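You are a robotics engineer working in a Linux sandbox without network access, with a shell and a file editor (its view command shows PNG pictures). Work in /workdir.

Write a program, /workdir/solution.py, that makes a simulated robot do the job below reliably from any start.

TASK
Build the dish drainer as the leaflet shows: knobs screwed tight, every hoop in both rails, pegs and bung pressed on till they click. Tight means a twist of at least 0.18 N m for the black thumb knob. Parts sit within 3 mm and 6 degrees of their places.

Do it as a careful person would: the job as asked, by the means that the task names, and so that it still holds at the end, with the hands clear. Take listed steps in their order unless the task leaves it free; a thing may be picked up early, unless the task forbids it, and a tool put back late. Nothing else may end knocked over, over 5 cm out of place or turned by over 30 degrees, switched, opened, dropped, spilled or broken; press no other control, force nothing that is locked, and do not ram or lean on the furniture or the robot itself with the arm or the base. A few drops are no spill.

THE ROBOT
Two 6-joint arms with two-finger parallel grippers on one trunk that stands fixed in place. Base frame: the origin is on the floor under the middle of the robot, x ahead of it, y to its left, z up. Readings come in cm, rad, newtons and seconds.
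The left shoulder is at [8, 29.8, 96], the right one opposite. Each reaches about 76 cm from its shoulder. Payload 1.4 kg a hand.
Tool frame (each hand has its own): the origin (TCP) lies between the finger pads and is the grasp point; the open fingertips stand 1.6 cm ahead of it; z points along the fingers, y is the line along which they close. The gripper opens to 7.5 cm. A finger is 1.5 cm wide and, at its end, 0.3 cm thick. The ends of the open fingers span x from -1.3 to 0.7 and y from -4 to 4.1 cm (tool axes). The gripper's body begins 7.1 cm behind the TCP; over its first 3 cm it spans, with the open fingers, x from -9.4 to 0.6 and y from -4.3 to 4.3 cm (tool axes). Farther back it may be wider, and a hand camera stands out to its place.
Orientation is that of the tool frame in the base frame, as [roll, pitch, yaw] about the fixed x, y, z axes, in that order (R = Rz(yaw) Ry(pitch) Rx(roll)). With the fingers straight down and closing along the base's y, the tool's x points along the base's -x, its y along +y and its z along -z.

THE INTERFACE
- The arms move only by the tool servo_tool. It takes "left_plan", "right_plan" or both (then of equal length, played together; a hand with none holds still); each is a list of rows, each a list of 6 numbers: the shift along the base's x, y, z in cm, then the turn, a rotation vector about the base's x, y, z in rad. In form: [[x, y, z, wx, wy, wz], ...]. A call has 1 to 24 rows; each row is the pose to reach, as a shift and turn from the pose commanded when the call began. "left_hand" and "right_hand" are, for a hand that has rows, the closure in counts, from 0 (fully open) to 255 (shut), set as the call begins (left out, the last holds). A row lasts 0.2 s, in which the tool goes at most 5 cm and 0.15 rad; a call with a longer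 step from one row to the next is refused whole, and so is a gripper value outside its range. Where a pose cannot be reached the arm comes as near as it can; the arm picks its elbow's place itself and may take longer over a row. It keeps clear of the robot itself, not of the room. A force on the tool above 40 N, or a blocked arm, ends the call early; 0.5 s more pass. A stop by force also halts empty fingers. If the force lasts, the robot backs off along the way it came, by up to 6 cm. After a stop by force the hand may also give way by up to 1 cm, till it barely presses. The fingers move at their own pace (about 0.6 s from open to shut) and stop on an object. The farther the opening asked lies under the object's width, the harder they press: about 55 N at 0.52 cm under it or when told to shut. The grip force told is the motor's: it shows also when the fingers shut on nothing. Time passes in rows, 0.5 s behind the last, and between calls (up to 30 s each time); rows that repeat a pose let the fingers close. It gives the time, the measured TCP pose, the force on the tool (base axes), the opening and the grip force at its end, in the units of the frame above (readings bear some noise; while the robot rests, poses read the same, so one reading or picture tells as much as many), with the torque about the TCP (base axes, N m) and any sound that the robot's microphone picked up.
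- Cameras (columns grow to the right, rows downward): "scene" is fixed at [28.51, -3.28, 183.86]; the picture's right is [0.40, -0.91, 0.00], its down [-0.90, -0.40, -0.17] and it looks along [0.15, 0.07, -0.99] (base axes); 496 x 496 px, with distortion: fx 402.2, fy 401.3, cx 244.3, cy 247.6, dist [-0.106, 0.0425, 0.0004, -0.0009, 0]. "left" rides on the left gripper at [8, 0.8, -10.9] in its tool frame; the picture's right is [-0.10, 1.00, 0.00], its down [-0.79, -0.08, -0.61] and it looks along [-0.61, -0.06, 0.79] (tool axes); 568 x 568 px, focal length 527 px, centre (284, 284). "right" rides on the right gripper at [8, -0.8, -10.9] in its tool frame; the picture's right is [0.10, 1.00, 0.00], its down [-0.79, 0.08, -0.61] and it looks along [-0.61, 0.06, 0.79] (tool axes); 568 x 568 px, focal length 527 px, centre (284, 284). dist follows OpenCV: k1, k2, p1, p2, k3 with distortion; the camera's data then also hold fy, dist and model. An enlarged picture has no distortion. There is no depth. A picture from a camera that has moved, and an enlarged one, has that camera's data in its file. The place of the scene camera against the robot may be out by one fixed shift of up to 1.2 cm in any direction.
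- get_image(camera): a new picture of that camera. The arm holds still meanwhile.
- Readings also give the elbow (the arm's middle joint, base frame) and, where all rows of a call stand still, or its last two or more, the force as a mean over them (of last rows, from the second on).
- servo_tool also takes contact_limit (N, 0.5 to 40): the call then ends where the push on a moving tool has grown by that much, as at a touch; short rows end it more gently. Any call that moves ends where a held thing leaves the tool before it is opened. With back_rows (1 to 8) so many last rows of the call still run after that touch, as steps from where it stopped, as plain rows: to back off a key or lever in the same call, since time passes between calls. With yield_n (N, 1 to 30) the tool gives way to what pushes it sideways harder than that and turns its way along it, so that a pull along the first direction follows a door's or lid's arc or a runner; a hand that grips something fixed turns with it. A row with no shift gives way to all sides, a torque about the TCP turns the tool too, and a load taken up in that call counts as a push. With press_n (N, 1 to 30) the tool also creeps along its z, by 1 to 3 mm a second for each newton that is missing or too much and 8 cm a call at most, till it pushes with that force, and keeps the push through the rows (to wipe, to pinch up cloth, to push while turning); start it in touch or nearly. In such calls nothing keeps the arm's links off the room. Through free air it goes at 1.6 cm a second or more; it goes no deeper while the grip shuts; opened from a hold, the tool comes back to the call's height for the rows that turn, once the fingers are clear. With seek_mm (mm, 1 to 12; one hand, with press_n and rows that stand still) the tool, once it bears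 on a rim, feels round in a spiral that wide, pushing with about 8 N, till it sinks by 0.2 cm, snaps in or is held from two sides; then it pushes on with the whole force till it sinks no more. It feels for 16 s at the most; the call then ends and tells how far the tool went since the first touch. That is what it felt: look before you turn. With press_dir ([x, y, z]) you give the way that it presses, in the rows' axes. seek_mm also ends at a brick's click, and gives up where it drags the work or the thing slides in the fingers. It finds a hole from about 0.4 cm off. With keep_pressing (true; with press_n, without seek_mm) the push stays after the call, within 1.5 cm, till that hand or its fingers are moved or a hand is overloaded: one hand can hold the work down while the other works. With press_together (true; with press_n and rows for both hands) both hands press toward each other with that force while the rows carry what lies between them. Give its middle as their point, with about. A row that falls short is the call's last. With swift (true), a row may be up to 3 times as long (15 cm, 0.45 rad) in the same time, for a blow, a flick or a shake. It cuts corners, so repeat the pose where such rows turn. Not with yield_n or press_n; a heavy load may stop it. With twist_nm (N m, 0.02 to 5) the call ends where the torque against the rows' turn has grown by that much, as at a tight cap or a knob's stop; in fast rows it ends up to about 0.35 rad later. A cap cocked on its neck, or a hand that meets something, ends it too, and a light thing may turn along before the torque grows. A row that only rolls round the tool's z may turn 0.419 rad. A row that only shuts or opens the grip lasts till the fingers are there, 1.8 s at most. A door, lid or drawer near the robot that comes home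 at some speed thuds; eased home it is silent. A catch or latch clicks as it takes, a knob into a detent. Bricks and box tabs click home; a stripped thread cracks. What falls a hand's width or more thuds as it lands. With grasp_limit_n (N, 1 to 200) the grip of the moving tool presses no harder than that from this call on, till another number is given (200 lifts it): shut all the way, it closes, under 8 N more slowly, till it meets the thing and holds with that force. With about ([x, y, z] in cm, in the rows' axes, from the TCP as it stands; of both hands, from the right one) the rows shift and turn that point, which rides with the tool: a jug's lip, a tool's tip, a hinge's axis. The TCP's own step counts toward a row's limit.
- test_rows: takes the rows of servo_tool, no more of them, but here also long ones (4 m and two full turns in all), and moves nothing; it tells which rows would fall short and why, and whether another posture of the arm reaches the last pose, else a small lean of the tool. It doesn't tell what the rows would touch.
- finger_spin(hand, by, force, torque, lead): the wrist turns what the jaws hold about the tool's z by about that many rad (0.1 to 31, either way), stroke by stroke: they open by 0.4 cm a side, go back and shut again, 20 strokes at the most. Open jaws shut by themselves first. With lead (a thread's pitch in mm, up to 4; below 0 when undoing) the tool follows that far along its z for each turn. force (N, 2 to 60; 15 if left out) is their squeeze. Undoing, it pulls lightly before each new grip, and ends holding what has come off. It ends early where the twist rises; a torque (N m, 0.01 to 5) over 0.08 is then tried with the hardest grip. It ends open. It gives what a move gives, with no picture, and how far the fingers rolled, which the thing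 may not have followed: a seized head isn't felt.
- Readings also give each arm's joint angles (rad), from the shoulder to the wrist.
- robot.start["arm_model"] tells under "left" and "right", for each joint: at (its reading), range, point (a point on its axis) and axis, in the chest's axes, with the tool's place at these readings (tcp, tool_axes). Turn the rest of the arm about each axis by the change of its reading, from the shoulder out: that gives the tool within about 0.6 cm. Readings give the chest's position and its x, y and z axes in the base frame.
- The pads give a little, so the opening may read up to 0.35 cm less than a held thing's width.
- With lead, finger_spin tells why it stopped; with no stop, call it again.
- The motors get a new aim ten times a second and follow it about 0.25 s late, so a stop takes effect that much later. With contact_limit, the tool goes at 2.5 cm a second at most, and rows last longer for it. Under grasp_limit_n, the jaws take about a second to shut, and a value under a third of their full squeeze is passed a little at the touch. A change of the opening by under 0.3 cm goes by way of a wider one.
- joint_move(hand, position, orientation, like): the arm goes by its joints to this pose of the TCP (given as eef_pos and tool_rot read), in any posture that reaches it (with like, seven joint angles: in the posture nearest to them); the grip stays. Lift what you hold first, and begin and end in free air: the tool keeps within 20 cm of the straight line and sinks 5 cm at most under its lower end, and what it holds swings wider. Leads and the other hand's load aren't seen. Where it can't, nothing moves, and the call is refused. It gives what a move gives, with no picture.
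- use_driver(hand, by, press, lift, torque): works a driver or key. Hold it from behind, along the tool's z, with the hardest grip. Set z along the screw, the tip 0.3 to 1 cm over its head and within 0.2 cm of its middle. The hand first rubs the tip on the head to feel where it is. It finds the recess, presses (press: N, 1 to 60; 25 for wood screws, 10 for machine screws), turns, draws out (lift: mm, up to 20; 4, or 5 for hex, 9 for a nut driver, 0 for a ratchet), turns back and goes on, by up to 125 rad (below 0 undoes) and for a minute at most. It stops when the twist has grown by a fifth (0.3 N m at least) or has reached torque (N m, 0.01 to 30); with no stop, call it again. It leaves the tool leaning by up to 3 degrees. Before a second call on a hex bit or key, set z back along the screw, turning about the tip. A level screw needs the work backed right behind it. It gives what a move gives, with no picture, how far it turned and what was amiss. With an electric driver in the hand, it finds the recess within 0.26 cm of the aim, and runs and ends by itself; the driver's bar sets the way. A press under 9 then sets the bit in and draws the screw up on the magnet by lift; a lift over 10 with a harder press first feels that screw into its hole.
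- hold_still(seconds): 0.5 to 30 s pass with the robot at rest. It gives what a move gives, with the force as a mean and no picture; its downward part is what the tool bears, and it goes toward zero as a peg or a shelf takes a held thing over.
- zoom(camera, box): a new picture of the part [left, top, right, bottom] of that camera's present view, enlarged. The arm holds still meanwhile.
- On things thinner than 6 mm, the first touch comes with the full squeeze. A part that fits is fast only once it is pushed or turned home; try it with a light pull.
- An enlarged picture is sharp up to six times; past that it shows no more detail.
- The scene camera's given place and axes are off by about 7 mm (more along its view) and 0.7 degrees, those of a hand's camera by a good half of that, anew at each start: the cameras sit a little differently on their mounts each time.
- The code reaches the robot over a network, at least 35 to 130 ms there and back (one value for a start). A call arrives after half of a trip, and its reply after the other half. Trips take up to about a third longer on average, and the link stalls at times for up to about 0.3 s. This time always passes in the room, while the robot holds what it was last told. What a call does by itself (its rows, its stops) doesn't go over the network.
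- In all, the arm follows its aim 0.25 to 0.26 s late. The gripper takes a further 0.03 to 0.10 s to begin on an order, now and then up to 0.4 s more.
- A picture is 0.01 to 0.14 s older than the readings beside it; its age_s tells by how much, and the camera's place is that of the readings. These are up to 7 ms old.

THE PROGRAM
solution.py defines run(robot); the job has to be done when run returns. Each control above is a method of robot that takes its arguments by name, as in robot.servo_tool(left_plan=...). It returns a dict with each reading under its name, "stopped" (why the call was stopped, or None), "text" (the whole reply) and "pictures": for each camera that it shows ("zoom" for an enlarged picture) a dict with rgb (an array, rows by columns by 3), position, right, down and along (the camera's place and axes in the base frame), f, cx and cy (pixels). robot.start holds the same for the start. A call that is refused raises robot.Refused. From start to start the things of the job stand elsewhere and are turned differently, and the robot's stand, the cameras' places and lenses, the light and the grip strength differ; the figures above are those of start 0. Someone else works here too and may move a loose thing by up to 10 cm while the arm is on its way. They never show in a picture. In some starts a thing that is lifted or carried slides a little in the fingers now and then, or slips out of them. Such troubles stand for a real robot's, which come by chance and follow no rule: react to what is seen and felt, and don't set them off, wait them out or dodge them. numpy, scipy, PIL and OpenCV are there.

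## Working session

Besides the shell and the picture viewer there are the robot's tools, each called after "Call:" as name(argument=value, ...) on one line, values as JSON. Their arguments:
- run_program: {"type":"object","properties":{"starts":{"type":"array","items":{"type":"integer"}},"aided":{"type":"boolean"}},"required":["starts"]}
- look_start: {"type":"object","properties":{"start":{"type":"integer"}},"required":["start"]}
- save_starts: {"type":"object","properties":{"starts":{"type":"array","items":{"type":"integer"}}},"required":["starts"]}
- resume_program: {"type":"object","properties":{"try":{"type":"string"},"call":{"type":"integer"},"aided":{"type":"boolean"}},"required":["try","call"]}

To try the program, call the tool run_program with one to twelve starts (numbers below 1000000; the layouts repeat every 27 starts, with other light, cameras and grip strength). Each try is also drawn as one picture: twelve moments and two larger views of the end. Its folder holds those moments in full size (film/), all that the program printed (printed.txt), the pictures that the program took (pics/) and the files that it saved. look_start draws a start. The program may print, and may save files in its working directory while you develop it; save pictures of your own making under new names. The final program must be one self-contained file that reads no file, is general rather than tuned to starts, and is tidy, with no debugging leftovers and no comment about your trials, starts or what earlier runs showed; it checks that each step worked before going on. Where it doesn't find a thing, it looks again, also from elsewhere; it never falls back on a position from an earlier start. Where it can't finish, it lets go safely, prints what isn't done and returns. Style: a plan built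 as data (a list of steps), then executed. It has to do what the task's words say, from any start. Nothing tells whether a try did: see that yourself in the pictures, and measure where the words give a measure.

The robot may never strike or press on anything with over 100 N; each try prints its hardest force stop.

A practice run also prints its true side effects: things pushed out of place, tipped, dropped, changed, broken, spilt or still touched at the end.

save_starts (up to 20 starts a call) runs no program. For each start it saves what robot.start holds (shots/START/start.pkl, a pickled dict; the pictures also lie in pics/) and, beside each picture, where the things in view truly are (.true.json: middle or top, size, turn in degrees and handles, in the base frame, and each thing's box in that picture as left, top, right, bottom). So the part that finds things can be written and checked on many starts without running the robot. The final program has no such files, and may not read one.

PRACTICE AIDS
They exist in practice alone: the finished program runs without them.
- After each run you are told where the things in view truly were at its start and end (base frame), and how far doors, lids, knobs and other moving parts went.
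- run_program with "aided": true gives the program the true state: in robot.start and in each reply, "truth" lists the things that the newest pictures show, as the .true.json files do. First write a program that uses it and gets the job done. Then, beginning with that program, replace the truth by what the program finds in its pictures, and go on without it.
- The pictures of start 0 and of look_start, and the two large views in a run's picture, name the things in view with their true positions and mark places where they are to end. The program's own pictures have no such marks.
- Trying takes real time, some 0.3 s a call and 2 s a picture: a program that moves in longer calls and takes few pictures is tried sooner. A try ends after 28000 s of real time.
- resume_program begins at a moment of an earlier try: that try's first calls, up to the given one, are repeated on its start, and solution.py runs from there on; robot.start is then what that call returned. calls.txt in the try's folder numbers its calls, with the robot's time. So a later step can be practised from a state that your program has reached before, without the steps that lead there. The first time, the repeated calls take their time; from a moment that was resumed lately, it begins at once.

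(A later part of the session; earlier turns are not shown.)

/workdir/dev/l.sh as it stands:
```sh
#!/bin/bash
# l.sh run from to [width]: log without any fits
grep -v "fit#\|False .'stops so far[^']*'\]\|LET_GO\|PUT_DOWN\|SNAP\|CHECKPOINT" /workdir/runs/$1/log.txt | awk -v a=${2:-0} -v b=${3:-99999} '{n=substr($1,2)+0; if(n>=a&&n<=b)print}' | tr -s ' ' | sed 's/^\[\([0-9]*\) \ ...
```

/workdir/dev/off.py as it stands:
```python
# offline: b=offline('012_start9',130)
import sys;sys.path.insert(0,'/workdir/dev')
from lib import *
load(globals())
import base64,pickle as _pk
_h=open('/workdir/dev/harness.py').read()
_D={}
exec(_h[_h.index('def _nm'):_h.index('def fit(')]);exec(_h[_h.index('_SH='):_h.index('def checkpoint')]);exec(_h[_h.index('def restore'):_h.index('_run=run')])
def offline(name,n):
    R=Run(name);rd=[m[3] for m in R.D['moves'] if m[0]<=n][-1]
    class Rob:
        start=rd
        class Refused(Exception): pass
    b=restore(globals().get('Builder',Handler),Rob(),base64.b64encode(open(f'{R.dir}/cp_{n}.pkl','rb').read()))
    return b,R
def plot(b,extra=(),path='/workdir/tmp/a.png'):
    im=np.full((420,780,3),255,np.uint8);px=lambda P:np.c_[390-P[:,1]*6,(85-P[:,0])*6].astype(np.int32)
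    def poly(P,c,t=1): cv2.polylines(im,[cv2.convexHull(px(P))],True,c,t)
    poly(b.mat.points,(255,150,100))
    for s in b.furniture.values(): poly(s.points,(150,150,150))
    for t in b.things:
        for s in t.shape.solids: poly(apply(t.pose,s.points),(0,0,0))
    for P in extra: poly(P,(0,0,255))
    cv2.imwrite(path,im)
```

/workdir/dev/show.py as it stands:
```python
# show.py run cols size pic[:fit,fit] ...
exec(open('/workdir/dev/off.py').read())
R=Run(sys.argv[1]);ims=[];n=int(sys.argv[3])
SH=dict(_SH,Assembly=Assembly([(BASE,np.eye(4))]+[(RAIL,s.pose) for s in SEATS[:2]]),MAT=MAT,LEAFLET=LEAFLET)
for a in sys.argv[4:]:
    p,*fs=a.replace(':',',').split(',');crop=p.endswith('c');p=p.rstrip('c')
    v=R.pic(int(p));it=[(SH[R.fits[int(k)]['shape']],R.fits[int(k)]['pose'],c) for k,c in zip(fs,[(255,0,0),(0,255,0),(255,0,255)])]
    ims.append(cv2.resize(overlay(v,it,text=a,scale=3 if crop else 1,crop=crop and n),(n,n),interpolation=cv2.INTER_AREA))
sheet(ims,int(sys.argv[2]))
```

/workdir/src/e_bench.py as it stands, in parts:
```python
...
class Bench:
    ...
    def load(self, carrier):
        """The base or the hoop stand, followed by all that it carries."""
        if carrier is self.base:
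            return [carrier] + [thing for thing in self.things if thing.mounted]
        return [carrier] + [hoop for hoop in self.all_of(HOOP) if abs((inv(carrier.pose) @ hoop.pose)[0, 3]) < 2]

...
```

View /workdir/tmp/a.png

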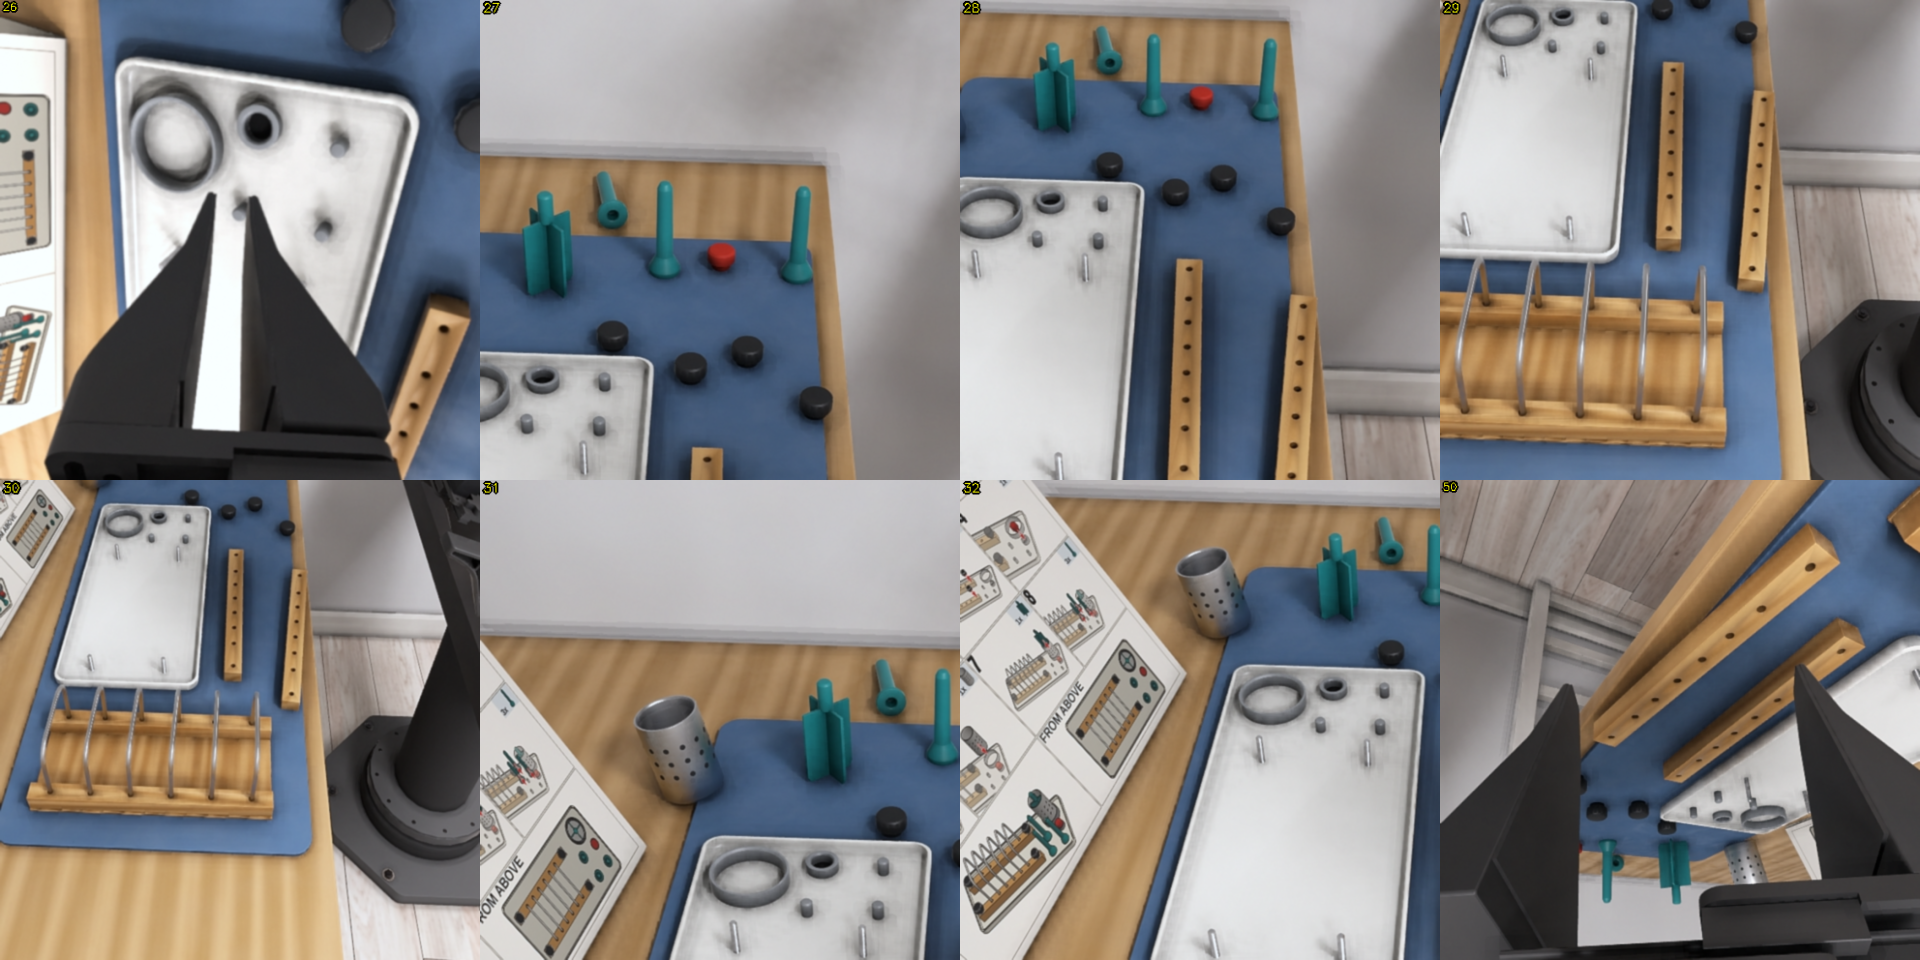

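```bash
cd /workdir && cat dev/resurvey.py; grep -n "STAND\b" src/c_parts.py; sed -n '/^STAND/,/^$/p' src/c_parts.py; grep "hoop stand" runs/037_start164/log.txt | grep fit | head -70 | cut -c1-170
```

```text
# resurvey.py run... : replays the first survey on its recorded pictures
import sys;sys.path.insert(0,'/workdir/dev')
from off import *
import re,time
for name in sys.argv[1:]:
    log=open(f'runs/{name}/log.txt').read()
    cp=int(re.search(r'CHECKPOINT (\d+) find the parts',log)[1]);a=int(re.search(r' p(\d+) \d+s\] SURVEY',log)[1]);z=int(re.search(r' p(\d+) \d+s\] (EXAMINE|TROUBLE)',log)[1])
    b,R=offline(name,cp);old=b.things;b.things=[b.base];b.stand=None
    views,leads=[],{p:[] for p in STOCK};t0=time.time()
    for n in range(a+1,z+1):
        views.append(R.pic(n));b.take_stock(views,leads);views[-1].cues.clear()
        if not b.missing(): break
    bad=[(t.shape.name,t.middle.round(1).tolist(),round(angle(t.pose[:3,2],Z)/DEG)) for t in b.things[1:] if t.shape is not HOOP and min(norm(t.middle-o.middle) for o in old if o.shape is t.shape)>1.5]
    print(name,len(views),'of',z-a,'missing',[p.name for p in b.missing()],'differs',bad,round(time.time()-t0),'s')
237:STAND = Part("hoop stand", "wood", 2, [0 * X], [],
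STAND = Part("hoop stand", "wood", 2, [0 * X], [],
             [block((x - 1.05, x + 1.05), (-13.8, 13.8), (0.3, 2.6)) for x in (-5, 5)]
             + [block((-6.2, 6.2), (-13.8, 13.8), (0, 0.4))], cue="wood")
STAND_SLOTS = [pose((0, y, 0.4)) for y in (-11.5, -6.9, -2.3, 2.3, 6.9, 11.5)]
SHEET = np.array([(x, y, z) for x, z in ((0, 0.2), (15, 26.3)) for y in np.linspace(-21, 21, 9)])
LEAFLET = Shape([Solid(np.r_[SHEET, SHEET * [1, 1, 0]])], [Edge(SHEET, "light")])
MAT = Shape([block((-18.1, 18.1), (-41.1, 41.1), (-40, 0))], [Edge(rounded(18.1, 41.1, 2.5, 0), "blue")])

[94 p27 206s]   fit#142 match hoop stand s=0.64 n=99 at [ 48.91 -44.45  74.41] d=[-0.15 -0.09  0.06  5.26 -0.47 -1.86]
[94 p27 206s]   fit#143 match hoop stand s=0.67 n=99 at [ 52.83 -44.45  74.46] d=[-0.23 -0.08  0.11  5.25 -0.24  1.05]
[94 p27 206s]   fit#144 match hoop stand s=0.63 n=96 at [ 55.78 -44.73  74.32] d=[ 0.22  0.13 -0.03  5.17 -0.25  1.02]
[94 p27 206s]   fit#145 match hoop stand s=0.28 n=92 at [ 44.22 -52.55  74.45] d=[ 0.16 -0.18  0.1   0.86  1.64 -0.69]
[94 p27 206s]   fit#146 match hoop stand s=0.27 n=92 at [ 45.16 -52.95  74.37] d=[-0.4  -0.08  0.02  0.18 -1.98 -0.66]
[95 p28 206s]   fit#187 match hoop stand s=0.66 n=91 at [ 48.93 -44.48  74.39] d=[ 0.02 -0.02 -0.02  0.11  0.31 -0.53]
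[95 p28 206s]   fit#188 match hoop stand s=0.67 n=91 at [ 52.81 -44.44  74.45] d=[-0.02  0.01 -0.    0.12 -0.08  0.1 ]
[95 p28 206s]   fit#189 match hoop stand s=0.62 n=89 at [ 55.98 -44.71  74.33] d=[ 0.2   0.03  0.01  0.12 -0.19  0.3 ]
[95 p28 206s]   fit#190 match hoop stand s=0.65 n=91 at [ 49.   -44.41  74.43] d=[-0.06 -0.04  0.08  5.21  0.16  0.24]
[95 p28 206s]   fit#191 match hoop stand s=0.65 n=91 at [ 52.98 -44.68  74.32] d=[-0.58  0.19 -0.03  5.09 -0.78  2.12]
[95 p28 206s]   fit#192 match hoop stand s=0.59 n=88 at [ 51.   -44.96  74.14] d=[-0.06  0.4  -0.21  5.42  2.27  6.04]
[95 p28 206s]   fit#193 match hoop stand s=0.52 n=45 at [ 44.92 -52.54  74.45] d=[-0.14 -0.17  0.1   0.78 -1.16  1.69]
[95 p28 206s]   fit#194 match hoop stand s=0.52 n=44 at [ 44.13 -52.55  74.44] d=[ 0.07 -0.18  0.09  0.86  1.57 -0.98]
[95 p28 206s]   fit#195 match hoop stand s=0.66 n=99 at [ 49.   -44.39  74.45] d=[-0.    0.02  0.02  0.2   0.09 -0.18]
[95 p28 206s]   fit#196 match hoop stand s=0.68 n=99 at [ 52.93 -44.66  74.34] d=[-0.05  0.02  0.02  0.18 -0.15  0.18]
[95 p28 206s]   fit#197 match hoop stand s=0.60 n=99 at [ 51.07 -44.96  74.14] d=[ 0.07  0.01  0.    0.14 -0.16  0.44]
[96 p29 206s]   fit#290 match hoop stand s=0.91 n=89 at [55.71 33.64 75.  ] d=[ 0.16  0.01 -0.05  1.87 -0.3   1.57]
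[96 p29 206s]   fit#291 match hoop stand s=0.53 n=121 at [49.13 33.67 74.97] d=[ 0.07  0.04 -0.08  1.8   0.23  1.26]
[96 p29 206s]   fit#292 match hoop stand s=0.54 n=115 at [50.97 33.67 75.  ] d=[-0.09  0.04 -0.05  1.92 -0.13  1.47]
[96 p29 206s]   fit#293 match hoop stand s=0.73 n=84 at [57.75 33.63 75.01] d=[-0.31 -0.   -0.04  1.9   0.32  1.17]
[96 p29 206s]   fit#294 match hoop stand s=0.42 n=121 at [45.44 33.68 74.94] d=[ 0.38  0.55 -0.11  2.02 -1.23 -5.11]
[97 p30 206s]   fit#348 match hoop stand s=0.78 n=99 at [55.8  33.83 75.29] d=[ 0.08  0.19  0.29  0.52 -0.55  0.23]
[97 p30 206s]   fit#349 match hoop stand s=0.55 n=98 at [49.17 33.66 74.93] d=[ 0.05 -0.01 -0.05 -0.15  0.65 -0.38]
[97 p30 206s]   fit#350 match hoop stand s=0.54 n=98 at [50.95 33.69 74.99] d=[-0.02  0.02 -0.01  0.05  0.01 -0.03]
[97 p30 206s]   fit#351 match hoop stand s=0.62 n=98 at [57.74 33.65 75.01] d=[-0.01  0.01 -0.    0.02  0.06 -0.01]
[97 p30 206s]   fit#352 match hoop stand s=0.79 n=99 at [55.83 33.85 75.33] d=[-0.23  0.22  0.28  2.18 -0.86  1.85]
[97 p30 206s]   fit#353 match hoop stand s=0.24 n=89 at [64.18 25.93 75.09] d=[ 0.12 -0.21  0.04 -0.14 -2.42 -1.23]
[97 p30 206s]   fit#354 match hoop stand s=0.14 n=95 at [57.41 31.61 75.  ] d=[ 0.35 -0.02 -0.05  0.85  0.74  0.95]
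[97 p30 206s]   fit#355 match hoop stand s=0.30 n=91 at [47.76 26.18 75.08] d=[ 0.2  -0.96  0.03  0.73 -0.11 -1.12]
[97 p30 206s]   fit#356 match hoop stand s=0.29 n=90 at [47.74 26.19 75.09] d=[ 0.18 -0.95  0.04  0.82  0.15  2.3 ]
[97 p30 206s]   fit#357 match hoop stand s=0.91 n=88 at [55.74 33.84 75.32] d=[-0.08 -0.01 -0.01  0.49  0.32 -0.14]
[98 p31 206s]   fit#457 match hoop stand s=0.62 n=45 at [ 48.56 -44.52  74.38] d=[-0.37 -0.04 -0.01  0.03 -0.44  0.9 ]
[98 p31 206s]   fit#458 match hoop stand s=0.59 n=57 at [ 52.84 -44.44  74.46] d=[ 0.01  0.    0.    0.1  -0.    0.02]
[98 p31 206s]   fit#459 match hoop stand s=0.63 n=65 at [ 55.8  -44.73  74.32] d=[ 0.02  0.01 -0.    0.1  -0.04  0.11]
[98 p31 206s]   fit#460 match hoop stand s=0.60 n=45 at [ 48.82 -44.41  74.44] d=[-0.17 -0.02 -0.   -0.08 -0.1   0.42]
[98 p31 206s]   fit#461 match hoop stand s=0.61 n=57 at [ 52.94 -44.65  74.33] d=[ 0.    0.   -0.    0.01  0.01  0.04]
[98 p31 206s]   fit#462 match hoop stand s=0.55 n=52 at [ 51.09 -44.95  74.14] d=[ 0.02  0.   -0.   -0.23  0.02  0.09]
[98 p31 206s]   fit#463 match hoop stand s=0.60 n=99 at [ 66.24 -44.82  74.36] d=[ 0.18  0.05  0.01  4.98 -1.    2.67]
[98 p31 206s]   fit#464 match hoop stand s=0.63 n=83 at [ 62.45 -44.81  74.34] d=[-0.11  0.05 -0.01  5.09 -0.03  0.69]
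[98 p31 206s]   fit#465 match hoop stand s=0.48 n=99 at [ 72.1  -44.59  74.54] d=[ 0.05 -0.23  0.19  4.92 -1.18 -0.25]
[98 p31 206s]   fit#466 match hoop stand s=0.14 n=90 at [ 64.64 -48.6   74.51] d=[ 0.08 -0.23  0.16  1.44 -0.11  0.25]
[98 p31 206s]   fit#467 match hoop stand s=0.11 n=105 at [ 67.41 -46.79  74.3 ] d=[-0.15  0.07 -0.05  0.2  -0.41 -0.43]
[98 p31 206s]   fit#468 match hoop stand s=0.78 n=62 at [ 66.25 -44.83  74.37] d=[ 0.01 -0.01  0.01  0.2  -0.33  0.42]
[98 p31 206s]   fit#469 match hoop stand s=0.77 n=67 at [ 66.24 -44.82  74.36] d=[ 0.    0.    0.    0.16 -0.24  0.37]
[98 p31 206s]   fit#470 match hoop stand s=0.67 n=69 at [ 62.45 -44.81  74.34] d=[ 0.   -0.    0.01  0.19 -0.04 -0.01]
[98 p31 206s]   fit#471 match hoop stand s=0.67 n=74 at [ 62.45 -44.81  74.34] d=[ 0.    0.   -0.    0.15 -0.03  0.05]
[98 p31 206s]   fit#472 match hoop stand s=0.63 n=42 at [ 72.14 -44.61  74.56] d=[ 0.04 -0.01  0.02  0.33 -0.23  0.27]
[98 p31 206s]   fit#473 match hoop stand s=0.69 n=48 at [ 72.17 -44.59  74.55] d=[ 0.06  0.    0.01  0.28 -0.42  0.77]
[99 p32 206s]   fit#545 match hoop stand s=0.65 n=38 at [ 48.61 -44.51  74.38] d=[-0.32 -0.03 -0.01 -0.02 -0.15  0.4 ]
[99 p32 206s]   fit#546 match hoop stand s=0.58 n=49 at [ 52.84 -44.44  74.45] d=[ 0.    0.01 -0.    0.15 -0.02 -0.07]
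[99 p32 206s]   fit#547 match hoop stand s=0.63 n=55 at [ 55.78 -44.72  74.32] d=[ 0.01  0.01 -0.01  0.1  -0.02  0.  ]
[99 p32 206s]   fit#548 match hoop stand s=0.62 n=39 at [ 48.61 -44.44  74.44] d=[-0.39 -0.04 -0.01 -0.07 -0.27  0.86]
[99 p32 206s]   fit#549 match hoop stand s=0.58 n=49 at [ 52.94 -44.65  74.33] d=[ 0.01  0.01 -0.01  0.05 -0.01 -0.04]
[99 p32 206s]   fit#550 match hoop stand s=0.56 n=43 at [ 51.08 -44.95  74.13] d=[ 0.01  0.01 -0.01 -0.24 -0.05  0.04]
[99 p32 206s]   fit#551 match hoop stand s=0.63 n=90 at [ 66.25 -44.82  74.37] d=[ 0.01 -0.    0.    0.03 -0.07  0.03]
[99 p32 206s]   fit#552 match hoop stand s=0.66 n=70 at [ 62.33 -44.83  74.32] d=[-0.12 -0.02 -0.01  0.11 -0.1   0.26]
[99 p32 206s]   fit#553 match hoop stand s=0.50 n=89 at [ 72.16 -44.6   74.56] d=[ 0.05 -0.01  0.02  0.38 -0.46  0.64]
[99 p32 206s]   fit#554 match hoop stand s=0.60 n=89 at [ 66.22 -44.82  74.36] d=[ 0.16  0.05  0.01  4.91 -0.8   2.31]
[99 p32 206s]   fit#555 match hoop stand s=0.49 n=87 at [ 72.2  -44.84  74.4 ] d=[ 0.15  0.03  0.05  4.82 -1.57  0.6 ]
[99 p32 206s]   fit#556 match hoop stand s=0.46 n=51 at [79.79  2.11 74.4 ] d=[ 0.23 -0.02  0.05 -0.56  0.26  0.11]
[99 p32 206s]   fit#557 match hoop stand s=0.39 n=90 at [ 66.31 -43.39  74.67] d=[-0.25 -0.52  0.32 -0.34 -2.2  -9.82]
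[99 p32 206s]   fit#558 match hoop stand s=0.47 n=51 at [79.76  2.06 74.41] d=[ 0.2  -0.07  0.06 -0.64  0.46  3.57]
[99 p32 206s]   fit#559 match hoop stand s=0.77 n=62 at [ 66.25 -44.82  74.37] d=[ 0.02 -0.01  0.01  0.27 -0.49  0.67]
[99 p32 206s]   fit#560 match hoop stand s=0.77 n=67 at [ 66.23 -44.82  74.36] d=[ 0.01  0.    0.    0.24 -0.38  0.58]
[99 p32 206s]   fit#561 match hoop stand s=0.61 n=100 at [ 66.25 -44.82  74.37] d=[ 0.02 -0.    0.    0.2  -0.47  0.72]
[99 p32 206s]   fit#562 match hoop stand s=0.65 n=47 at [ 72.29 -44.83  74.4 ] d=[ 0.09  0.01  0.    0.23 -0.95  1.71]
[99 p32 206s]   fit#563 match hoop stand s=0.65 n=52 at [ 72.21 -44.83  74.4 ] d=[ 0.01  0.01 -0.    0.24 -0.51  0.91]
[99 p32 206s]   fit#564 match hoop stand s=0.50 n=101 at [ 72.21 -44.84  74.41] d=[ 0.   -0.    0.01  0.27 -0.38  0.42]
[100 p33 206s]   fit#655 match hoop stand s=0.81 n=80 at [56.06 33.64 75.01] d=[ 0.35  0.    0.01 -0.08 -0.74  0.53]
[100 p33 206s]   fit#656 match hoop stand s=0.62 n=57 at [48.95 33.61 74.9 ] d=[-0.22 -0.05 -0.03 -0.2  -0.28  0.34]
```

```bash
cd /workdir && sh dev/l.sh 037_start52 90 330 150 | head -70; python - <<'E'
import pickle
D=pickle.load(open('runs/037_start52/log.pkl','rb'))
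print(D.keys())
E
cat dev/tr.py; python dev/tr.py 037_start52 peg | head -20
```

```text
91 p26 ===== find the parts
91 p26 SURVEY
128 p42 EXAMINE knob@[43.79 -59.37 72.76] T3
129 p42 JM 2.2000000000000455 [0.01 -0.02 0.01]
132 p43 AUDIT sure knob@[48.63 -45.5 73.6] T3
132 p43 EXAMINE knob@[25.59 -49.24 72.9] T3
134 p44 EXAMINE peg@[36.1 -44.49 73.53] T0
136 p45 AUDIT sure knob@[35.86 -34.04 73.69] T3
136 p45 EXAMINE divider@[57.45 -43.68 73.44] T1
138 p46 AUDIT sure cup@[49.38 -32.87 73.73] T1
138 p46 EXAMINE bung@[43.51 -41.42 73.53] T1
140 p47 EXAMINE rail@[22.48 -20.98 73.64] T15
143 p48 AUDIT sure peg@[28.98 -18.8 73.51] T1
146 p49 EXAMINE rail@[31.92 -2.62 73.62] T1
149 p50 SURVEY
189 p67 EXAMINE peg@[35.94 -44.42 73.7] T0
191 p68 SURVEY
275 p98 TROUBLE in survey a peg is not to be found
275 p98 RECOVER
275 p98 CHECK_PLACE BASE@[46.39 -7.47 73.76] T0
277 p99 SURVEY
291 p109 EXAMINE peg@[35.71 -41.44 74.18] T2
302 p113 -> False
302 p113 SURVEY
dict_keys(['views', 'fits', 'calls', 'pics', 'moves', 't', 'truth'])
# tr.py run name [from to]: truth changes
import sys,pickle,numpy as np
D=pickle.load(open(f'/workdir/runs/{sys.argv[1]}/log.pkl','rb'));seen=set()
for c,p,T in D['truth']:
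    for t in (T if isinstance(T,list) else sum([v if isinstance(v,list) else [v] for v in T.values()],[])):
        if sys.argv[2] in str(t.get('name',t)):
            k=str({a:b for a,b in t.items() if 'box' not in a and a!='name'})
            if k not in seen: seen.add(k);print(c,p,k)
5 0 {'centre': [64.2, -36.9, 78.7], 'size': [3.0, 2.9, 9.4], 'yaw': 157.0, 'tilt': 0, 'foot_top_z': [74.0, 83.4]}
```

```bash
cd /workdir && python dev/show.py 037_start52 4 480 27 28 31 32 33 34 35 45; ls runs/037_start52; grep "match peg" runs/037_start52/log.txt | awk '{print}' | grep -E "at \[ *6[2-6]\.[0-9]* +-3[5-9]" | head -40 | cut -c1-150
```

```text
calls.txt
cp_831.pkl
cp_832.pkl
film
film.png
log.pkl
log.txt
pics
printed.txt
solution.py
```

View /workdir/tmp/a.png

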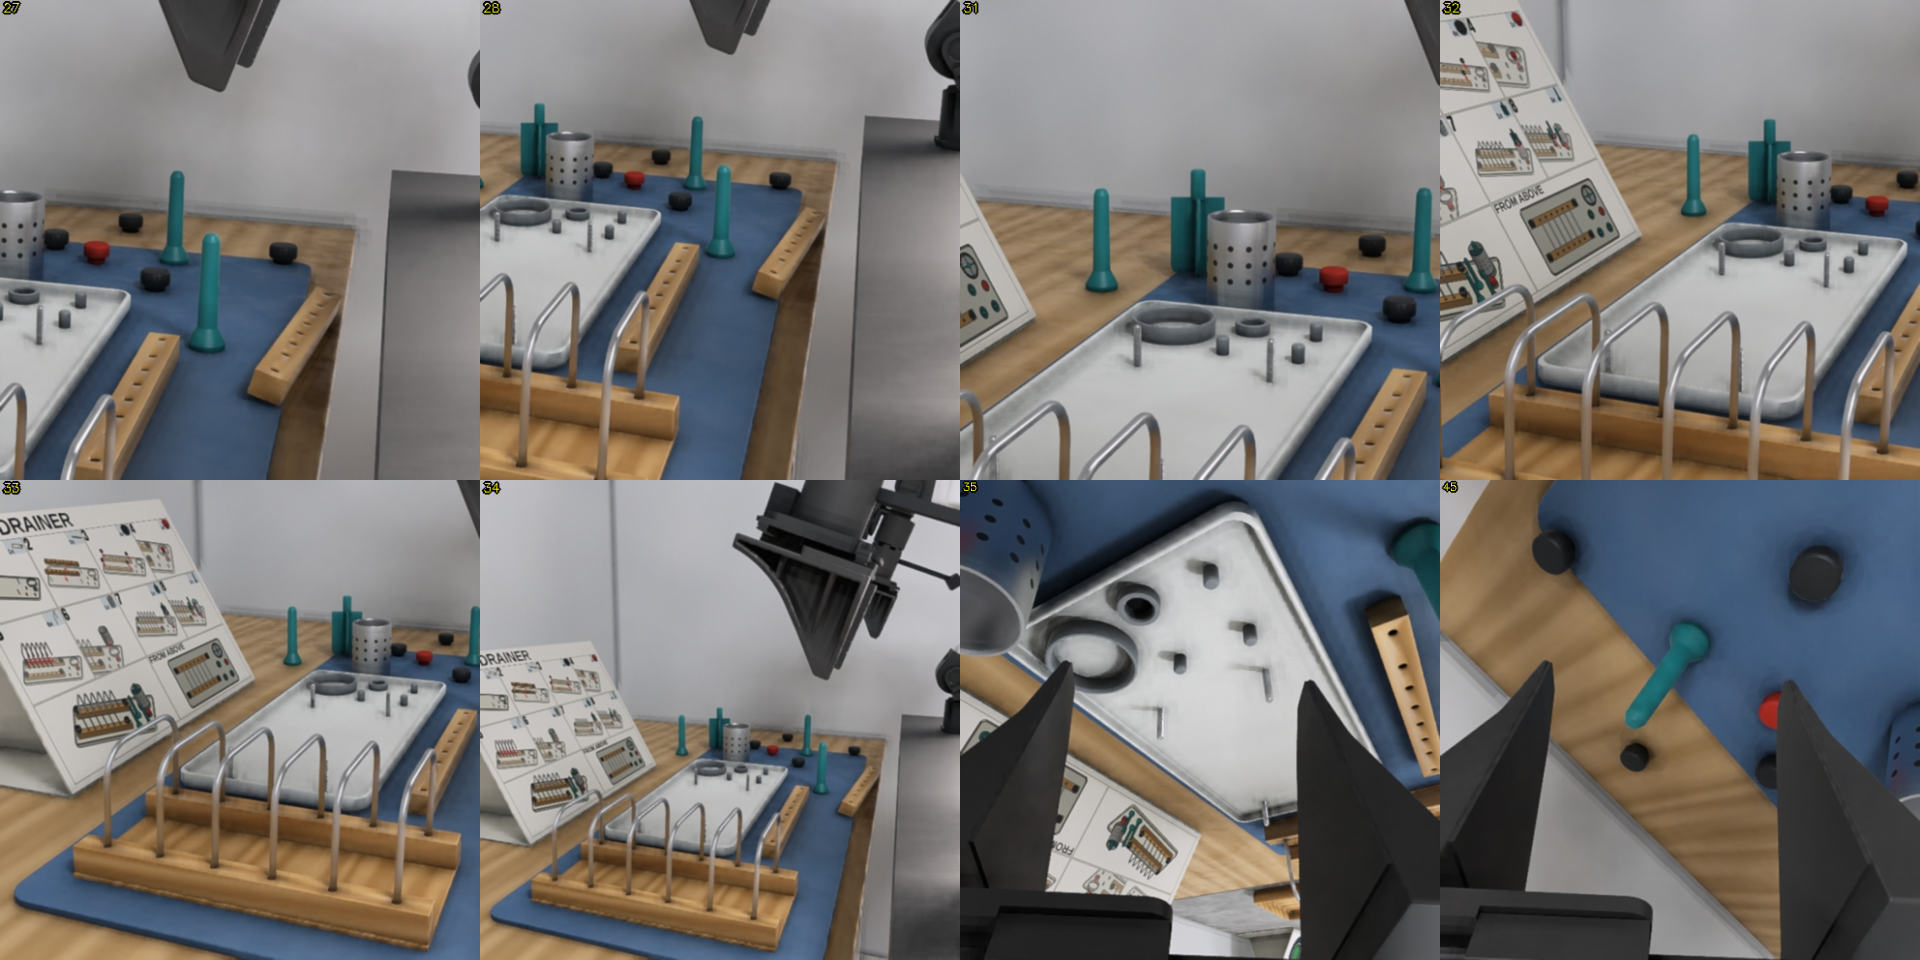

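```bash
cd /workdir && head -60 runs/037_start52/log.txt | cut -c1-150 | grep -v BASE; for r in runs/03[3-7]_*; do echo -n "$r "; grep "find_fixture\|LEAFLET\|leaflet" $r/log.txt | tail -4 | sed 's/.*s=\([0-9.]*\) n=\([0-9]*\).*/\1(\2)/' | tr '\n' ' '; echo; done | awk '{print $1,$2,$3,$4,$5}' | column -c 200
```

```text
[0 p-1 0s] ===== find the base and the table
[7 p2 8s]   fit#14 find_fixture MAT s=0.56 n=93 at [40.35 -7.23 73.76] d=[-0.04  0.25 -0.   -0.    0.   -0.01]
[7 p2 8s]   fit#15 find_fixture MAT s=0.38 n=93 at [ 40.46 -28.89  73.76] d=[ 0.06 -0.41 -0.   -0.    0.   -0.17]
[7 p2 8s]   fit#16 find_fixture MAT s=0.21 n=92 at [ 44.46 -28.78  73.76] d=[ 0.06 -0.31  0.    0.   -0.   -5.05]
[7 p2 8s]   fit#17 find_fixture MAT s=0.12 n=99 at [44.77 -8.01 73.76] d=[ 0.37  0.46 -0.    0.    0.   -0.37]
[7 p2 8s]   fit#18 find_fixture LEAFLET s=0.37 n=76 at [ 68.51 -16.88  73.06] d=[ 0.71 -0.65  0.    0.   -0.   -1.25]
[7 p2 8s]   fit#19 find_fixture LEAFLET s=0.38 n=74 at [ 71.78 -20.84  73.06] d=[-0.01  0.38 -0.    0.    0.   -0.87]
[7 p2 8s]   fit#20 find_fixture LEAFLET s=0.30 n=77 at [ 64.86 -12.87  73.06] d=[ 0.06  0.35 -0.   -0.   -0.    0.26]
[7 p2 8s]   fit#21 find_fixture LEAFLET s=0.33 n=79 at [58.07 -1.15 73.06] d=[ 0.28  0.07  0.   -0.    0.    1.76]
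[7 p2 8s] ===== calibrate the arms
[11 p3 17s]   fit#22 calibrate Shape s=0.92 n=115 at [ 0.35 -0.18 -0.08] d=[ 0.35 -0.18 -0.08 -0.    0.01  0.  ]
[15 p4 27s]   fit#33 calibrate Shape s=0.85 n=137 at [ 0.03 -0.   -0.02] d=[ 0.03 -0.   -0.02 -0.02 -0.01  0.  ]
[18 p5 34s]   fit#44 calibrate Shape s=0.87 n=134 at [-0.01 -0.    0.01] d=[-0.01 -0.    0.01  0.   -0.01 -0.01]
[22 p6 46s]   fit#55 calibrate Shape s=0.86 n=146 at [-0.   -0.01  0.01] d=[-0.   -0.01  0.01 -0.01 -0.01 -0.02]bash: column: command not found
```

```bash
cd /workdir && for r in runs/029_* runs/03[3-7]_*; do s=${r##*start}; echo -n "$((s%27)) ${r##runs/} "; for w in MAT LEAFLET; do grep "find_fixture $w" $r/log.txt | sed 's/.*s=\([0-9.]*\) n=\([0-9]*\) at \[ *\([-0-9.]*\) *\([-0-9.]*\).*/\1 \2 \3 \4/' | sort -r | head -1| tr '\n' ' '; done; echo; done | sort -n | awk '{printf "%s %s mat %s/%s leaf %s/%s d=%.1f %.1f\n",$1,$2,$3,$4,$7,$8,$9-$5,$10-$6}'; cat src/b_vision.py | sed -n 1,130p
```

```text
0 033_start108 mat 0.83/103 leaf 0.80/77 d=23.4 6.4
0 035_start135 mat 0.84/69 leaf 0.90/64 d=23.4 6.9
0 036_start162 mat 0.83/83 leaf 0.86/71 d=23.1 7.4
1 029_start55 mat 0.75/80 leaf 0.80/75 d=24.6 1.1
1 033_start109 mat 0.83/100 leaf 0.84/71 d=24.4 1.0
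1 035_start136 mat 0.78/89 leaf 0.87/75 d=24.3 1.4
1 036_start163 mat 0.88/79 leaf 0.94/72 d=24.3 1.3
2 029_start56 mat 0.79/98 leaf 0.90/76 d=24.4 0.4
2 033_start56 mat 0.79/98 leaf 0.89/76 d=24.5 0.4
2 034_start56 mat 0.79/98 leaf 0.90/76 d=24.4 0.4
2 035_start137 mat 0.79/97 leaf 0.91/74 d=24.4 1.0
2 037_start164 mat 0.78/98 leaf 0.86/63 d=24.4 0.0
3 029_start57 mat 0.85/78 leaf 0.92/67 d=26.1 2.6
3 033_start57 mat 0.85/78 leaf 0.92/67 d=26.1 2.6
3 034_start111 mat 0.78/83 leaf 0.87/71 d=26.0 2.7
3 035_start138 mat 0.82/85 leaf 0.90/67 d=26.0 2.9
3 037_start165 mat 0.80/77 leaf 0.92/67 d=26.0 3.0
4 034_start112 mat 0.79/75 leaf 0.91/66 d=23.6 3.3
5 029_start59 mat 0.84/77 leaf 0.94/72 d=24.7 2.7
5 033_start86 mat 0.83/86 leaf 0.89/73 d=24.7 2.5
5 034_start86 mat 0.84/86 leaf 0.89/73 d=24.7 2.5
5 035_start140 mat 0.87/86 leaf 0.91/75 d=24.7 2.6
5 037_start167 mat 0.83/73 leaf 0.95/72 d=24.7 2.7
6 029_start60 mat 0.80/85 leaf 0.88/73 d=24.4 -4.6
6 034_start114 mat 0.79/83 leaf 0.87/77 d=24.5 -4.2
7 029_start61 mat 0.68/74 leaf 0.94/66 d=24.3 -4.2
7 033_start88 mat 0.59/78 leaf 0.93/74 d=24.3 -4.5
7 034_start88 mat 0.59/78 leaf 0.93/74 d=24.3 -4.5
7 035_start142 mat 0.64/80 leaf 0.90/73 d=24.3 -4.4
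8 029_start62 mat 0.88/75 leaf 0.95/65 d=24.2 -4.6
8 033_start89 mat 0.89/81 leaf 0.89/67 d=24.1 -4.2
8 034_start89 mat 0.89/81 leaf 0.89/67 d=24.1 -4.2
8 035_start143 mat 0.89/107 leaf 0.84/68 d=24.0 -5.3
9 034_start117 mat 0.82/68 leaf 0.94/67 d=23.8 3.3
9 035_start144 mat 0.76/97 leaf 0.89/65 d=23.6 3.4
9 037_start171 mat 0.81/68 leaf 0.87/65 d=23.8 4.1
10 029_start64 mat 0.90/77 leaf 0.93/66 d=22.2 -5.3
10 033_start91 mat 0.87/79 leaf 0.93/69 d=22.2 -5.1
10 035_start145 mat 0.84/80 leaf 0.93/70 d=22.2 -5.0
11 029_start65 mat 0.82/89 leaf 0.89/77 d=24.9 -7.0
11 033_start92 mat 0.86/79 leaf 0.90/72 d=24.9 -7.2
11 035_start146 mat 0.88/75 leaf 0.93/68 d=25.0 -6.9
11 037_start173 mat 0.85/83 leaf 0.93/77 d=24.8 -7.3
12 034_start120 mat 0.78/71 leaf 0.84/66 d=22.8 1.0
13 029_start67 mat 0.89/86 leaf 0.81/74 d=26.3 -4.5
13 033_start94 mat 0.87/75 leaf 0.85/65 d=26.3 -4.5
13 035_start148 mat 0.89/80 leaf 0.88/66 d=26.4 -4.1
13 037_start175 mat 0.83/81 leaf 0.93/70 d=26.3 -4.7
14 034_start122 mat 0.87/83 leaf 0.87/73 d=23.4 4.2
15 029_start69 mat 0.79/78 leaf 0.91/68 d=24.4 1.6
15 033_start96 mat 0.77/77 leaf 0.86/67 d=24.3 1.5
15 034_start123 mat 0.84/83 leaf 0.90/74 d=24.4 1.2
15 037_start177 mat 0.78/75 leaf 0.92/67 d=24.4 1.8
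16 029_start70 mat / leaf / d=0.0 0.0
16 033_start70 mat 0.86/57 leaf 0.90/63 d=21.8 -13.0
16 034_start124 mat 0.83/78 leaf 0.95/71 d=21.8 -12.2
16 035_start151 mat 0.88/76 leaf 0.88/67 d=21.8 -12.2
16 037_start178 mat 0.87/71 leaf 0.92/68 d=21.8 -12.3
17 036_start17 mat 0.83/80 leaf 0.88/68 d=25.2 3.7
18 036_start18 mat 0.81/70 leaf 0.92/67 d=24.9 2.9
19 036_start19 mat 0.90/94 leaf 0.88/72 d=22.4 -14.6
20 036_start20 mat 0.88/89 leaf 0.93/77 d=24.1 -8.0
21 036_start21 mat 0.81/81 leaf 0.94/71 d=23.1 -10.6
22 036_start22 mat 0.75/78 leaf 0.90/72 d=24.1 5.5
23 036_start23 mat 0.75/82 leaf 0.91/69 d=24.7 -0.3
24 036_start24 mat 0.90/86 leaf 0.93/75 d=23.1 0.0
24 037_start51 mat 0.87/92 leaf 0.89/74 d=23.1 0.2
24 037_start78 mat 0.84/94 leaf 0.76/73 d=23.4 -0.4
25 036_start25 mat 0.66/81 leaf 0.81/62 d=24.7 2.4
25 037_start52 mat 0.56/93 leaf 0.38/74 d=31.4 -13.6
25 037_start79 mat 0.82/81 leaf 0.96/68 d=24.6 4.1
26 036_start26 mat 0.80/78 leaf 0.94/70 d=24.4 6.4
# ---------------------------------------------------------------- pictures

Fit = namedtuple("Fit", "pose information support count lengthwise")


def camera_of(picture):
    axes = np.array([picture[name] for name in ("right", "down", "along")]).T
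    return pose(picture["position"], Rotation.from_matrix(axes).as_matrix())


class View:
    """A picture with the pose of its camera and the robot's own bodies in it."""

    def __init__(self, picture, camera, hidden_by=(), balance=1.0):
        self.raw, self.balance = picture["rgb"], balance
        self.f = picture["f"]
        self.centre = np.array([picture["cx"], picture["cy"]]) - 0.5
        self.size = np.array(self.raw.shape[1::-1])
        self.camera = camera
        self.hidden_by = list(hidden_by)
        self.cues = {}

    @cached_property
    def rgb(self):
        return cv2.GaussianBlur((self.raw * self.balance).astype(np.float32), (0, 0), 0.7)

    @property
    def eye(self):
        return self.camera[:3, 3]

    def depth(self, points):
        return (points - self.eye) @ self.camera[:3, 2]

    def project(self, points):
        local = (points - self.eye) @ self.camera[:3, :3]
        return local[..., :2] / np.maximum(local[..., 2:], 0.1) * self.f + self.centre

    def ray(self, pixels):
        flat = (np.asarray(pixels) - self.centre) / self.f
        return flat @ self.camera[:3, :2].T + self.camera[:3, 2]

    def at_height(self, pixels, z):
        ray = self.ray(pixels)
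        return self.eye + ray * (z - self.eye[2]) / np.minimum(ray[..., 2:], -1e-3)

    def shows(self, points, border=3):
        pixels = self.project(points)
        return ((pixels > border) & (pixels < self.size - 1 - border)).all(-1)

    def cue(self, name):
        """A picture in which the named material is brighter than its surroundings."""
        if name not in self.cues:
            r, g, b = cv2.split(np.log(self.rgb + 12))
            self.cues[name] = {
                "any": lambda: cv2.merge([r, g, b]),
                "light": lambda: (2 * r + g + b) / 4,
                "dark": lambda: -np.maximum(r, b),
                "wood": lambda: 0.8 * r - 0.6 * b,
                "teal": lambda: g - r - np.maximum(b - g, 0),
                "red": lambda: (r - g) / 2,
                "blue": lambda: (b - r) / 2,
                "grey": lambda: -abs(r - b) / 2,
            }[name]()
        return self.cues[name]

    def colours(self, points):
        u, v = np.clip(self.project(points).round().astype(int), 0, self.size - 1).T
        return self.rgb[v, u]

    def whitening(self, points):
        """The gains that take the colour cast out of points that are known to be white."""
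        seen = self.shows(points) & ~hidden(self.eye, points, self.hidden_by)
        white = np.median(self.colours(points[seen]), axis=0) if seen.any() else np.ones(3)
        return white.mean() / white

    def has_colour(self, name, points):
        """Whether the picture has the colour of the named material at each point."""
        r, g, b = np.log(self.colours(points) + 12).T
        usual = np.log(np.median(self.rgb[:self.size[1] * 2 // 3:8, ::8].max(2)) + 12)
        return self.shows(points, 0) & {
            "wood": (r - b > 0.35) & (r - g < 0.55),
            "teal": (g - r > 0.35) & (b - g < 0.14),
            "red": r - g > 0.65,
            "black": (np.maximum(r, b) < usual - 0.3) & (abs(r - b) < 0.4),
            "steel": abs(r - b) < 0.35,
            None: True,
        }[name]

    def edge_maps(self, cue, reach):
        """For twelve directions, at half size: whether the cue falls that way within reach."""
        if (cue, reach) not in self.cues:
            image = cv2.GaussianBlur(self.cue(cue), (0, 0), 0.5 + reach / 12)
            du, dv = (cv2.Sobel(image, -1, *order).reshape(*image.shape[:2], -1) / -4
                      for order in ((1, 0), (0, 1)))
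            maps = np.zeros((12, *(self.size[::-1] + 1) // 2), np.uint8)
            for k, (c, s, _) in enumerate(circle(1, 0, count=12).tolist()):
                fall, aside = du * c + dv * s, abs(du * s - dv * c).max(2)
                fall = np.maximum((abs(fall) if cue == "any" else fall).max(2) - 1.5 * aside, 0)
                weight = (255 * fall ** 2 / (fall ** 2 + 0.07 ** 2)).astype(np.uint8)
                weight = cv2.dilate(weight, np.ones((2 * reach + 1,) * 2, np.uint8))
                maps[k, 1:-1, 1:-1] = cv2.blur(weight, (reach | 1,) * 2)[::2, ::2][1:-1, 1:-1]
            self.cues[cue, reach] = maps
        return self.cues[cue, reach]

    def unbounded(self):
        """The same camera with no border to its picture and nothing in its way."""
        wide = copy.copy(self)
        wide.centre, wide.size, wide.hidden_by = self.centre + 3000, self.size + 6000, []
        return wide

    def box_round(self, points, least=0):
        """The square part of the picture that shows the points."""
        pixels = self.project(np.asarray(points))
        side = min(max(np.ptp(pixels, axis=0).max(), least, self.size[0] / 6), self.size.min())
        corner = np.clip((pixels.min(0) + pixels.max(0) - side) / 2, 0, self.size - side).astype(int)
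        return [*corner.tolist(), *(corner + int(side)).tolist()]

    def sample(self, image, pixels):
        pixels = pixels.astype(np.float32)
        return cv2.remap(image, pixels[..., 0], pixels[..., 1], cv2.INTER_LINEAR,
                         borderMode=cv2.BORDER_REPLICATE)

    def edges_near(self, cue, pixels, normals, span, keep=4):
        """Offsets along each normal, and weights, of the edges where the cue falls."""
        line = pixels[:, None] + normals[:, None] * np.arange(-span - 2, span + 3)[:, None]
        side = normals[:, None, ::-1] * [1.2, -1.2]
        colour, value = (sum(self.sample(image, line + side * k) for k in (-1, 0, 1)) / 3
                         for image in (self.rgb, self.cue(cue)))
        slope = norm(colour[:, :-2] - colour[:, 2:], axis=2)
        left, mid, right = slope[:, :-2], slope[:, 1:-1], slope[:, 2:]
```

```bash
cd /workdir && sed -n 130,290p src/b_vision.py; cat dev/lib.py | head -70
```

```text
        left, mid, right = slope[:, :-2], slope[:, 1:-1], slope[:, 2:]
        offset = 0.5 * (left - right) / np.minimum(left - 2 * mid + right, -1e-6)
        offset = np.clip(offset, -1, 1) + np.arange(-span, span + 1)
        fall = value[:, 1:-3] - value[:, 3:-1]
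        fall = norm(fall, axis=2) / 1.5 if cue == "any" else np.maximum(fall, 0)
        fall = fall * ((mid >= left) & (mid > right))
        weight = fall ** 2 / (fall ** 2 + 0.06 ** 2)
        weight *= fall / (maximum_filter1d(fall, 9, axis=1) + 1e-6)
        best = np.argsort(-weight, axis=1)[:, :keep]
        return np.take_along_axis(offset, best, 1), np.take_along_axis(weight, best, 1)


def hidden(eye, points, bodies, reach=1.0):
    """Which points are covered by bodies, given as (solid, pose, margin)."""
    covered = np.zeros(len(points), bool)
    sight = unit(points - eye)
    for solid, T, margin in bodies:
        to_middle = apply(T, solid.middle) - eye
        off_line = to_middle @ to_middle - (sight @ to_middle) ** 2
        near = (off_line < (solid.radius + margin + 0.1) ** 2) & ~covered
        if near.any():
            back = inv(T)
            covered[near] = solid.crossed(apply(back, eye), apply(back, points[near]),
                                          margin, reach)
    return covered


def outline(view, points):
    """Samples of the outline of a convex set of points: places and outward normals."""
    points = points[view.depth(points) > 1.5]
    nothing = np.zeros((0, 3)), np.zeros((0, 2))
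    if len(points) < 3:
        return nothing
    pixels = view.project(points)
    if (pixels.max(0) < 0).any() or (pixels.min(0) > view.size).any():
        return nothing
    first = cv2.convexHull(pixels.astype(np.float32), returnPoints=False).ravel()
    second = np.roll(first, -1)
    sides = pixels[second] - pixels[first]
    ends = np.r_[0, np.cumsum(norm(sides, axis=1))]
    count = int(2.5 * np.sqrt(ends[-1]) + ends[-1] / 30) + 1
    at = (np.arange(count) + 0.5) * ends[-1] / count
    k = np.searchsorted(ends, at) - 1
    share = (at - ends[k]) / (ends[k + 1] - ends[k])
    a, b = points[first[k]], points[second[k]]
    share = share * view.depth(a) / (share * view.depth(a) + (1 - share) * view.depth(b))
    places = a + (b - a) * share[:, None]
    keep = view.shows(places)
    return places[keep], unit(sides[k][keep, ::-1] * [1, -1])


def edge_evidence(shape, T, frame, spread, views, bodies):
    """For each edge sample: pixels per unit of motion in frame, and the edges near it."""
    gains, offsets, weights = [np.zeros((0, 6))], [np.zeros((0, 4))], [np.zeros((0, 4))]
    for view in views:
        places, normals, cues = shape.visible_edges(T, view, bodies)
        pixels = view.project(places)
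        slope = -(normals * (pixels - view.centre)).sum(1)
        push = np.c_[normals * view.f, slope] / view.depth(places)[:, None]
        push = push @ view.camera[:3, :3].T @ frame[:3, :3]
        gain = np.c_[push, np.cross(apply(inv(frame), places), push)]
        for cue in np.unique(cues):
            mine = cues == cue
            span = int(min(6 + 3 * np.median(norm(gain[mine] * spread, axis=1)), 110))
            offset, weight = view.edges_near(cue, pixels[mine], normals[mine], span)
            gains.append(gain[mine])
            offsets.append(offset)
            weights.append(weight)
    return np.vstack(gains), np.vstack(offsets), np.vstack(weights)


def settle_on_edges(gains, offsets, weights, starts, widths, mean):
    """Pulls each start (in units of the prior) onto the edges; returns the best one."""
    x = starts
    outer = (gains[:, :, None] * gains[:, None]).reshape(-1, 36)
    for width in widths:
        miss = offsets - (x @ gains.T)[..., None]
        match = weights * np.exp(-0.5 * (miss / width) ** 2)
        share = match / (match.sum(2, keepdims=True) + 0.2) / (2.5 * width) ** 2
        information = (share.sum(2) @ outer).reshape(-1, 6, 6)
        pull = (share * offsets).sum(2) @ gains + mean
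        x = np.linalg.solve(information + np.eye(6), pull[..., None])[..., 0]
    best = np.argmax(match.max(2).sum(1) - ((x - mean) ** 2).sum(1))
    return x[best], information[best], match[best].max(1)


def fit(shape, guess, views, spread, bodies=(), frame=None):
    """Moves a shape from a guess onto the edges in the views.

    spread says how far the guess may be off, along and about the axes of frame
    (by default the world's axes at the shape's origin). The support of the result
    is the share of the expected edges that the pictures confirm; lengthwise is that
    share of the edges that run across the shape's x axis.
    """
    frame = pose(guess[:3, 3]) if frame is None else frame
    spread = np.array(spread, float) * [1, 1, 1, DEG, DEG, DEG]
    total, T = np.zeros(6), guess
    for scale in (1.0, 0.15, 0.0, 0.0):
        gains, offsets, weights = edge_evidence(shape, T, frame, spread * scale, views, bodies)
        if len(gains) < 12:
            return Fit(guess, np.zeros((6, 6)), 0.0, len(gains), 0.0)
        across = (unit(gains[:, :3]) @ frame[:3, :3].T @ T[:3, 0]) ** 2
        gains = gains * spread
        starts = np.zeros((1, 6))
        if scale:
            starts = np.r_[starts, np.random.default_rng(0).normal(0, 1.2 * scale, (47, 6))]
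        widest = max(2.0, 0.5 * scale * np.median(norm(gains, axis=1)))
        widths = np.r_[np.geomspace(widest, 1.0, 9), 1.0]
        x, information, confirmed = settle_on_edges(gains, offsets, weights, starts, widths, -total)
        total += x
        step = x * spread
        T = frame @ pose(step[:3], rot(step[3:])) @ inv(frame) @ T
        frame = frame @ pose(step[:3])
    lengthwise = (confirmed @ across + 2 * confirmed.mean()) / (across.sum() + 2)
    return Fit(T, information / np.outer(spread, spread), confirmed.mean(), len(gains), lengthwise)


def search(shape, view, stances, places, slack, keep=4):
    """The poses, of all stances at all places, whose edges the view confirms best.

    A stance is a pose that is shifted by a place; edges may be off by slack.
    """
    middle = places[norm(places - places.mean(0), axis=1).argmin()]
    reach = int(np.clip(round(slack * view.f / view.depth(middle)), 1, 24))
    bare = view.unbounded()
    shifts = ((places - middle) @ view.camera[:3, :3]).astype(np.float32)
    found = []
    for stance in stances:
        points, normals, cues = shape.visible_edges(pose(middle) @ stance, bare, [])
        if len(points) < 12:
            continue
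        points = ((points - view.eye) @ view.camera[:3, :3]).astype(np.float32)
        ways = np.round(np.arctan2(normals[:, 1], normals[:, 0]) * 6 / np.pi).astype(int) % 12
        tried = np.arange(len(places))
        for count, survivors in ((24, 80), (200, 12)):
            chosen = np.zeros(len(points), bool)
            chosen[np.linspace(0, len(points) - 1, count).astype(int)] = True
            scores = np.zeros(len(tried))
            for cue in np.unique(cues[chosen]):
                mine = chosen & (cues == cue)
                local = points[mine] + shifts[tried, None]
                pixels = local[..., :2] / np.maximum(local[..., 2:], 1) * view.f + view.centre
                u, v = np.moveaxis((np.clip(pixels + 1, 0, view.size - 1) / 2).astype(int), -1, 0)
                scores += view.edge_maps(cue, reach)[ways[mine], v, u].sum(1) / (255 * chosen.sum())
            best = np.argsort(-scores)[:survivors]
            tried, scores = tried[best], scores[best]
        found += [(score, k, stance) for score, k in zip(scores, tried)]
    poses = []
    for _, k, stance in sorted(found, key=lambda entry: -entry[0])[:300]:
        T = pose(places[k]) @ stance
        steps = (change(T, other) for other in poses)
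        if len(poses) < keep and all(norm(s[:3]) > 4 * slack or norm(s[3:]) > 0.7 for s in steps):
            poses.append(T)
    return poses


import os;os.environ["OPENBLAS_NUM_THREADS"]="1"
import glob,pickle,sys,time
def load(g,which='abcdefghij'):
    for f in sorted(glob.glob('/workdir/src/*.py')):
        if f.split('/')[-1][0] in which: exec(compile(open(f).read(),f,'exec'),g)
    g['np'].set_printoptions(suppress=True,precision=2,linewidth=170)
    exec(compile(open('/workdir/dev/draw.py').read(),'draw','exec'),g)
```

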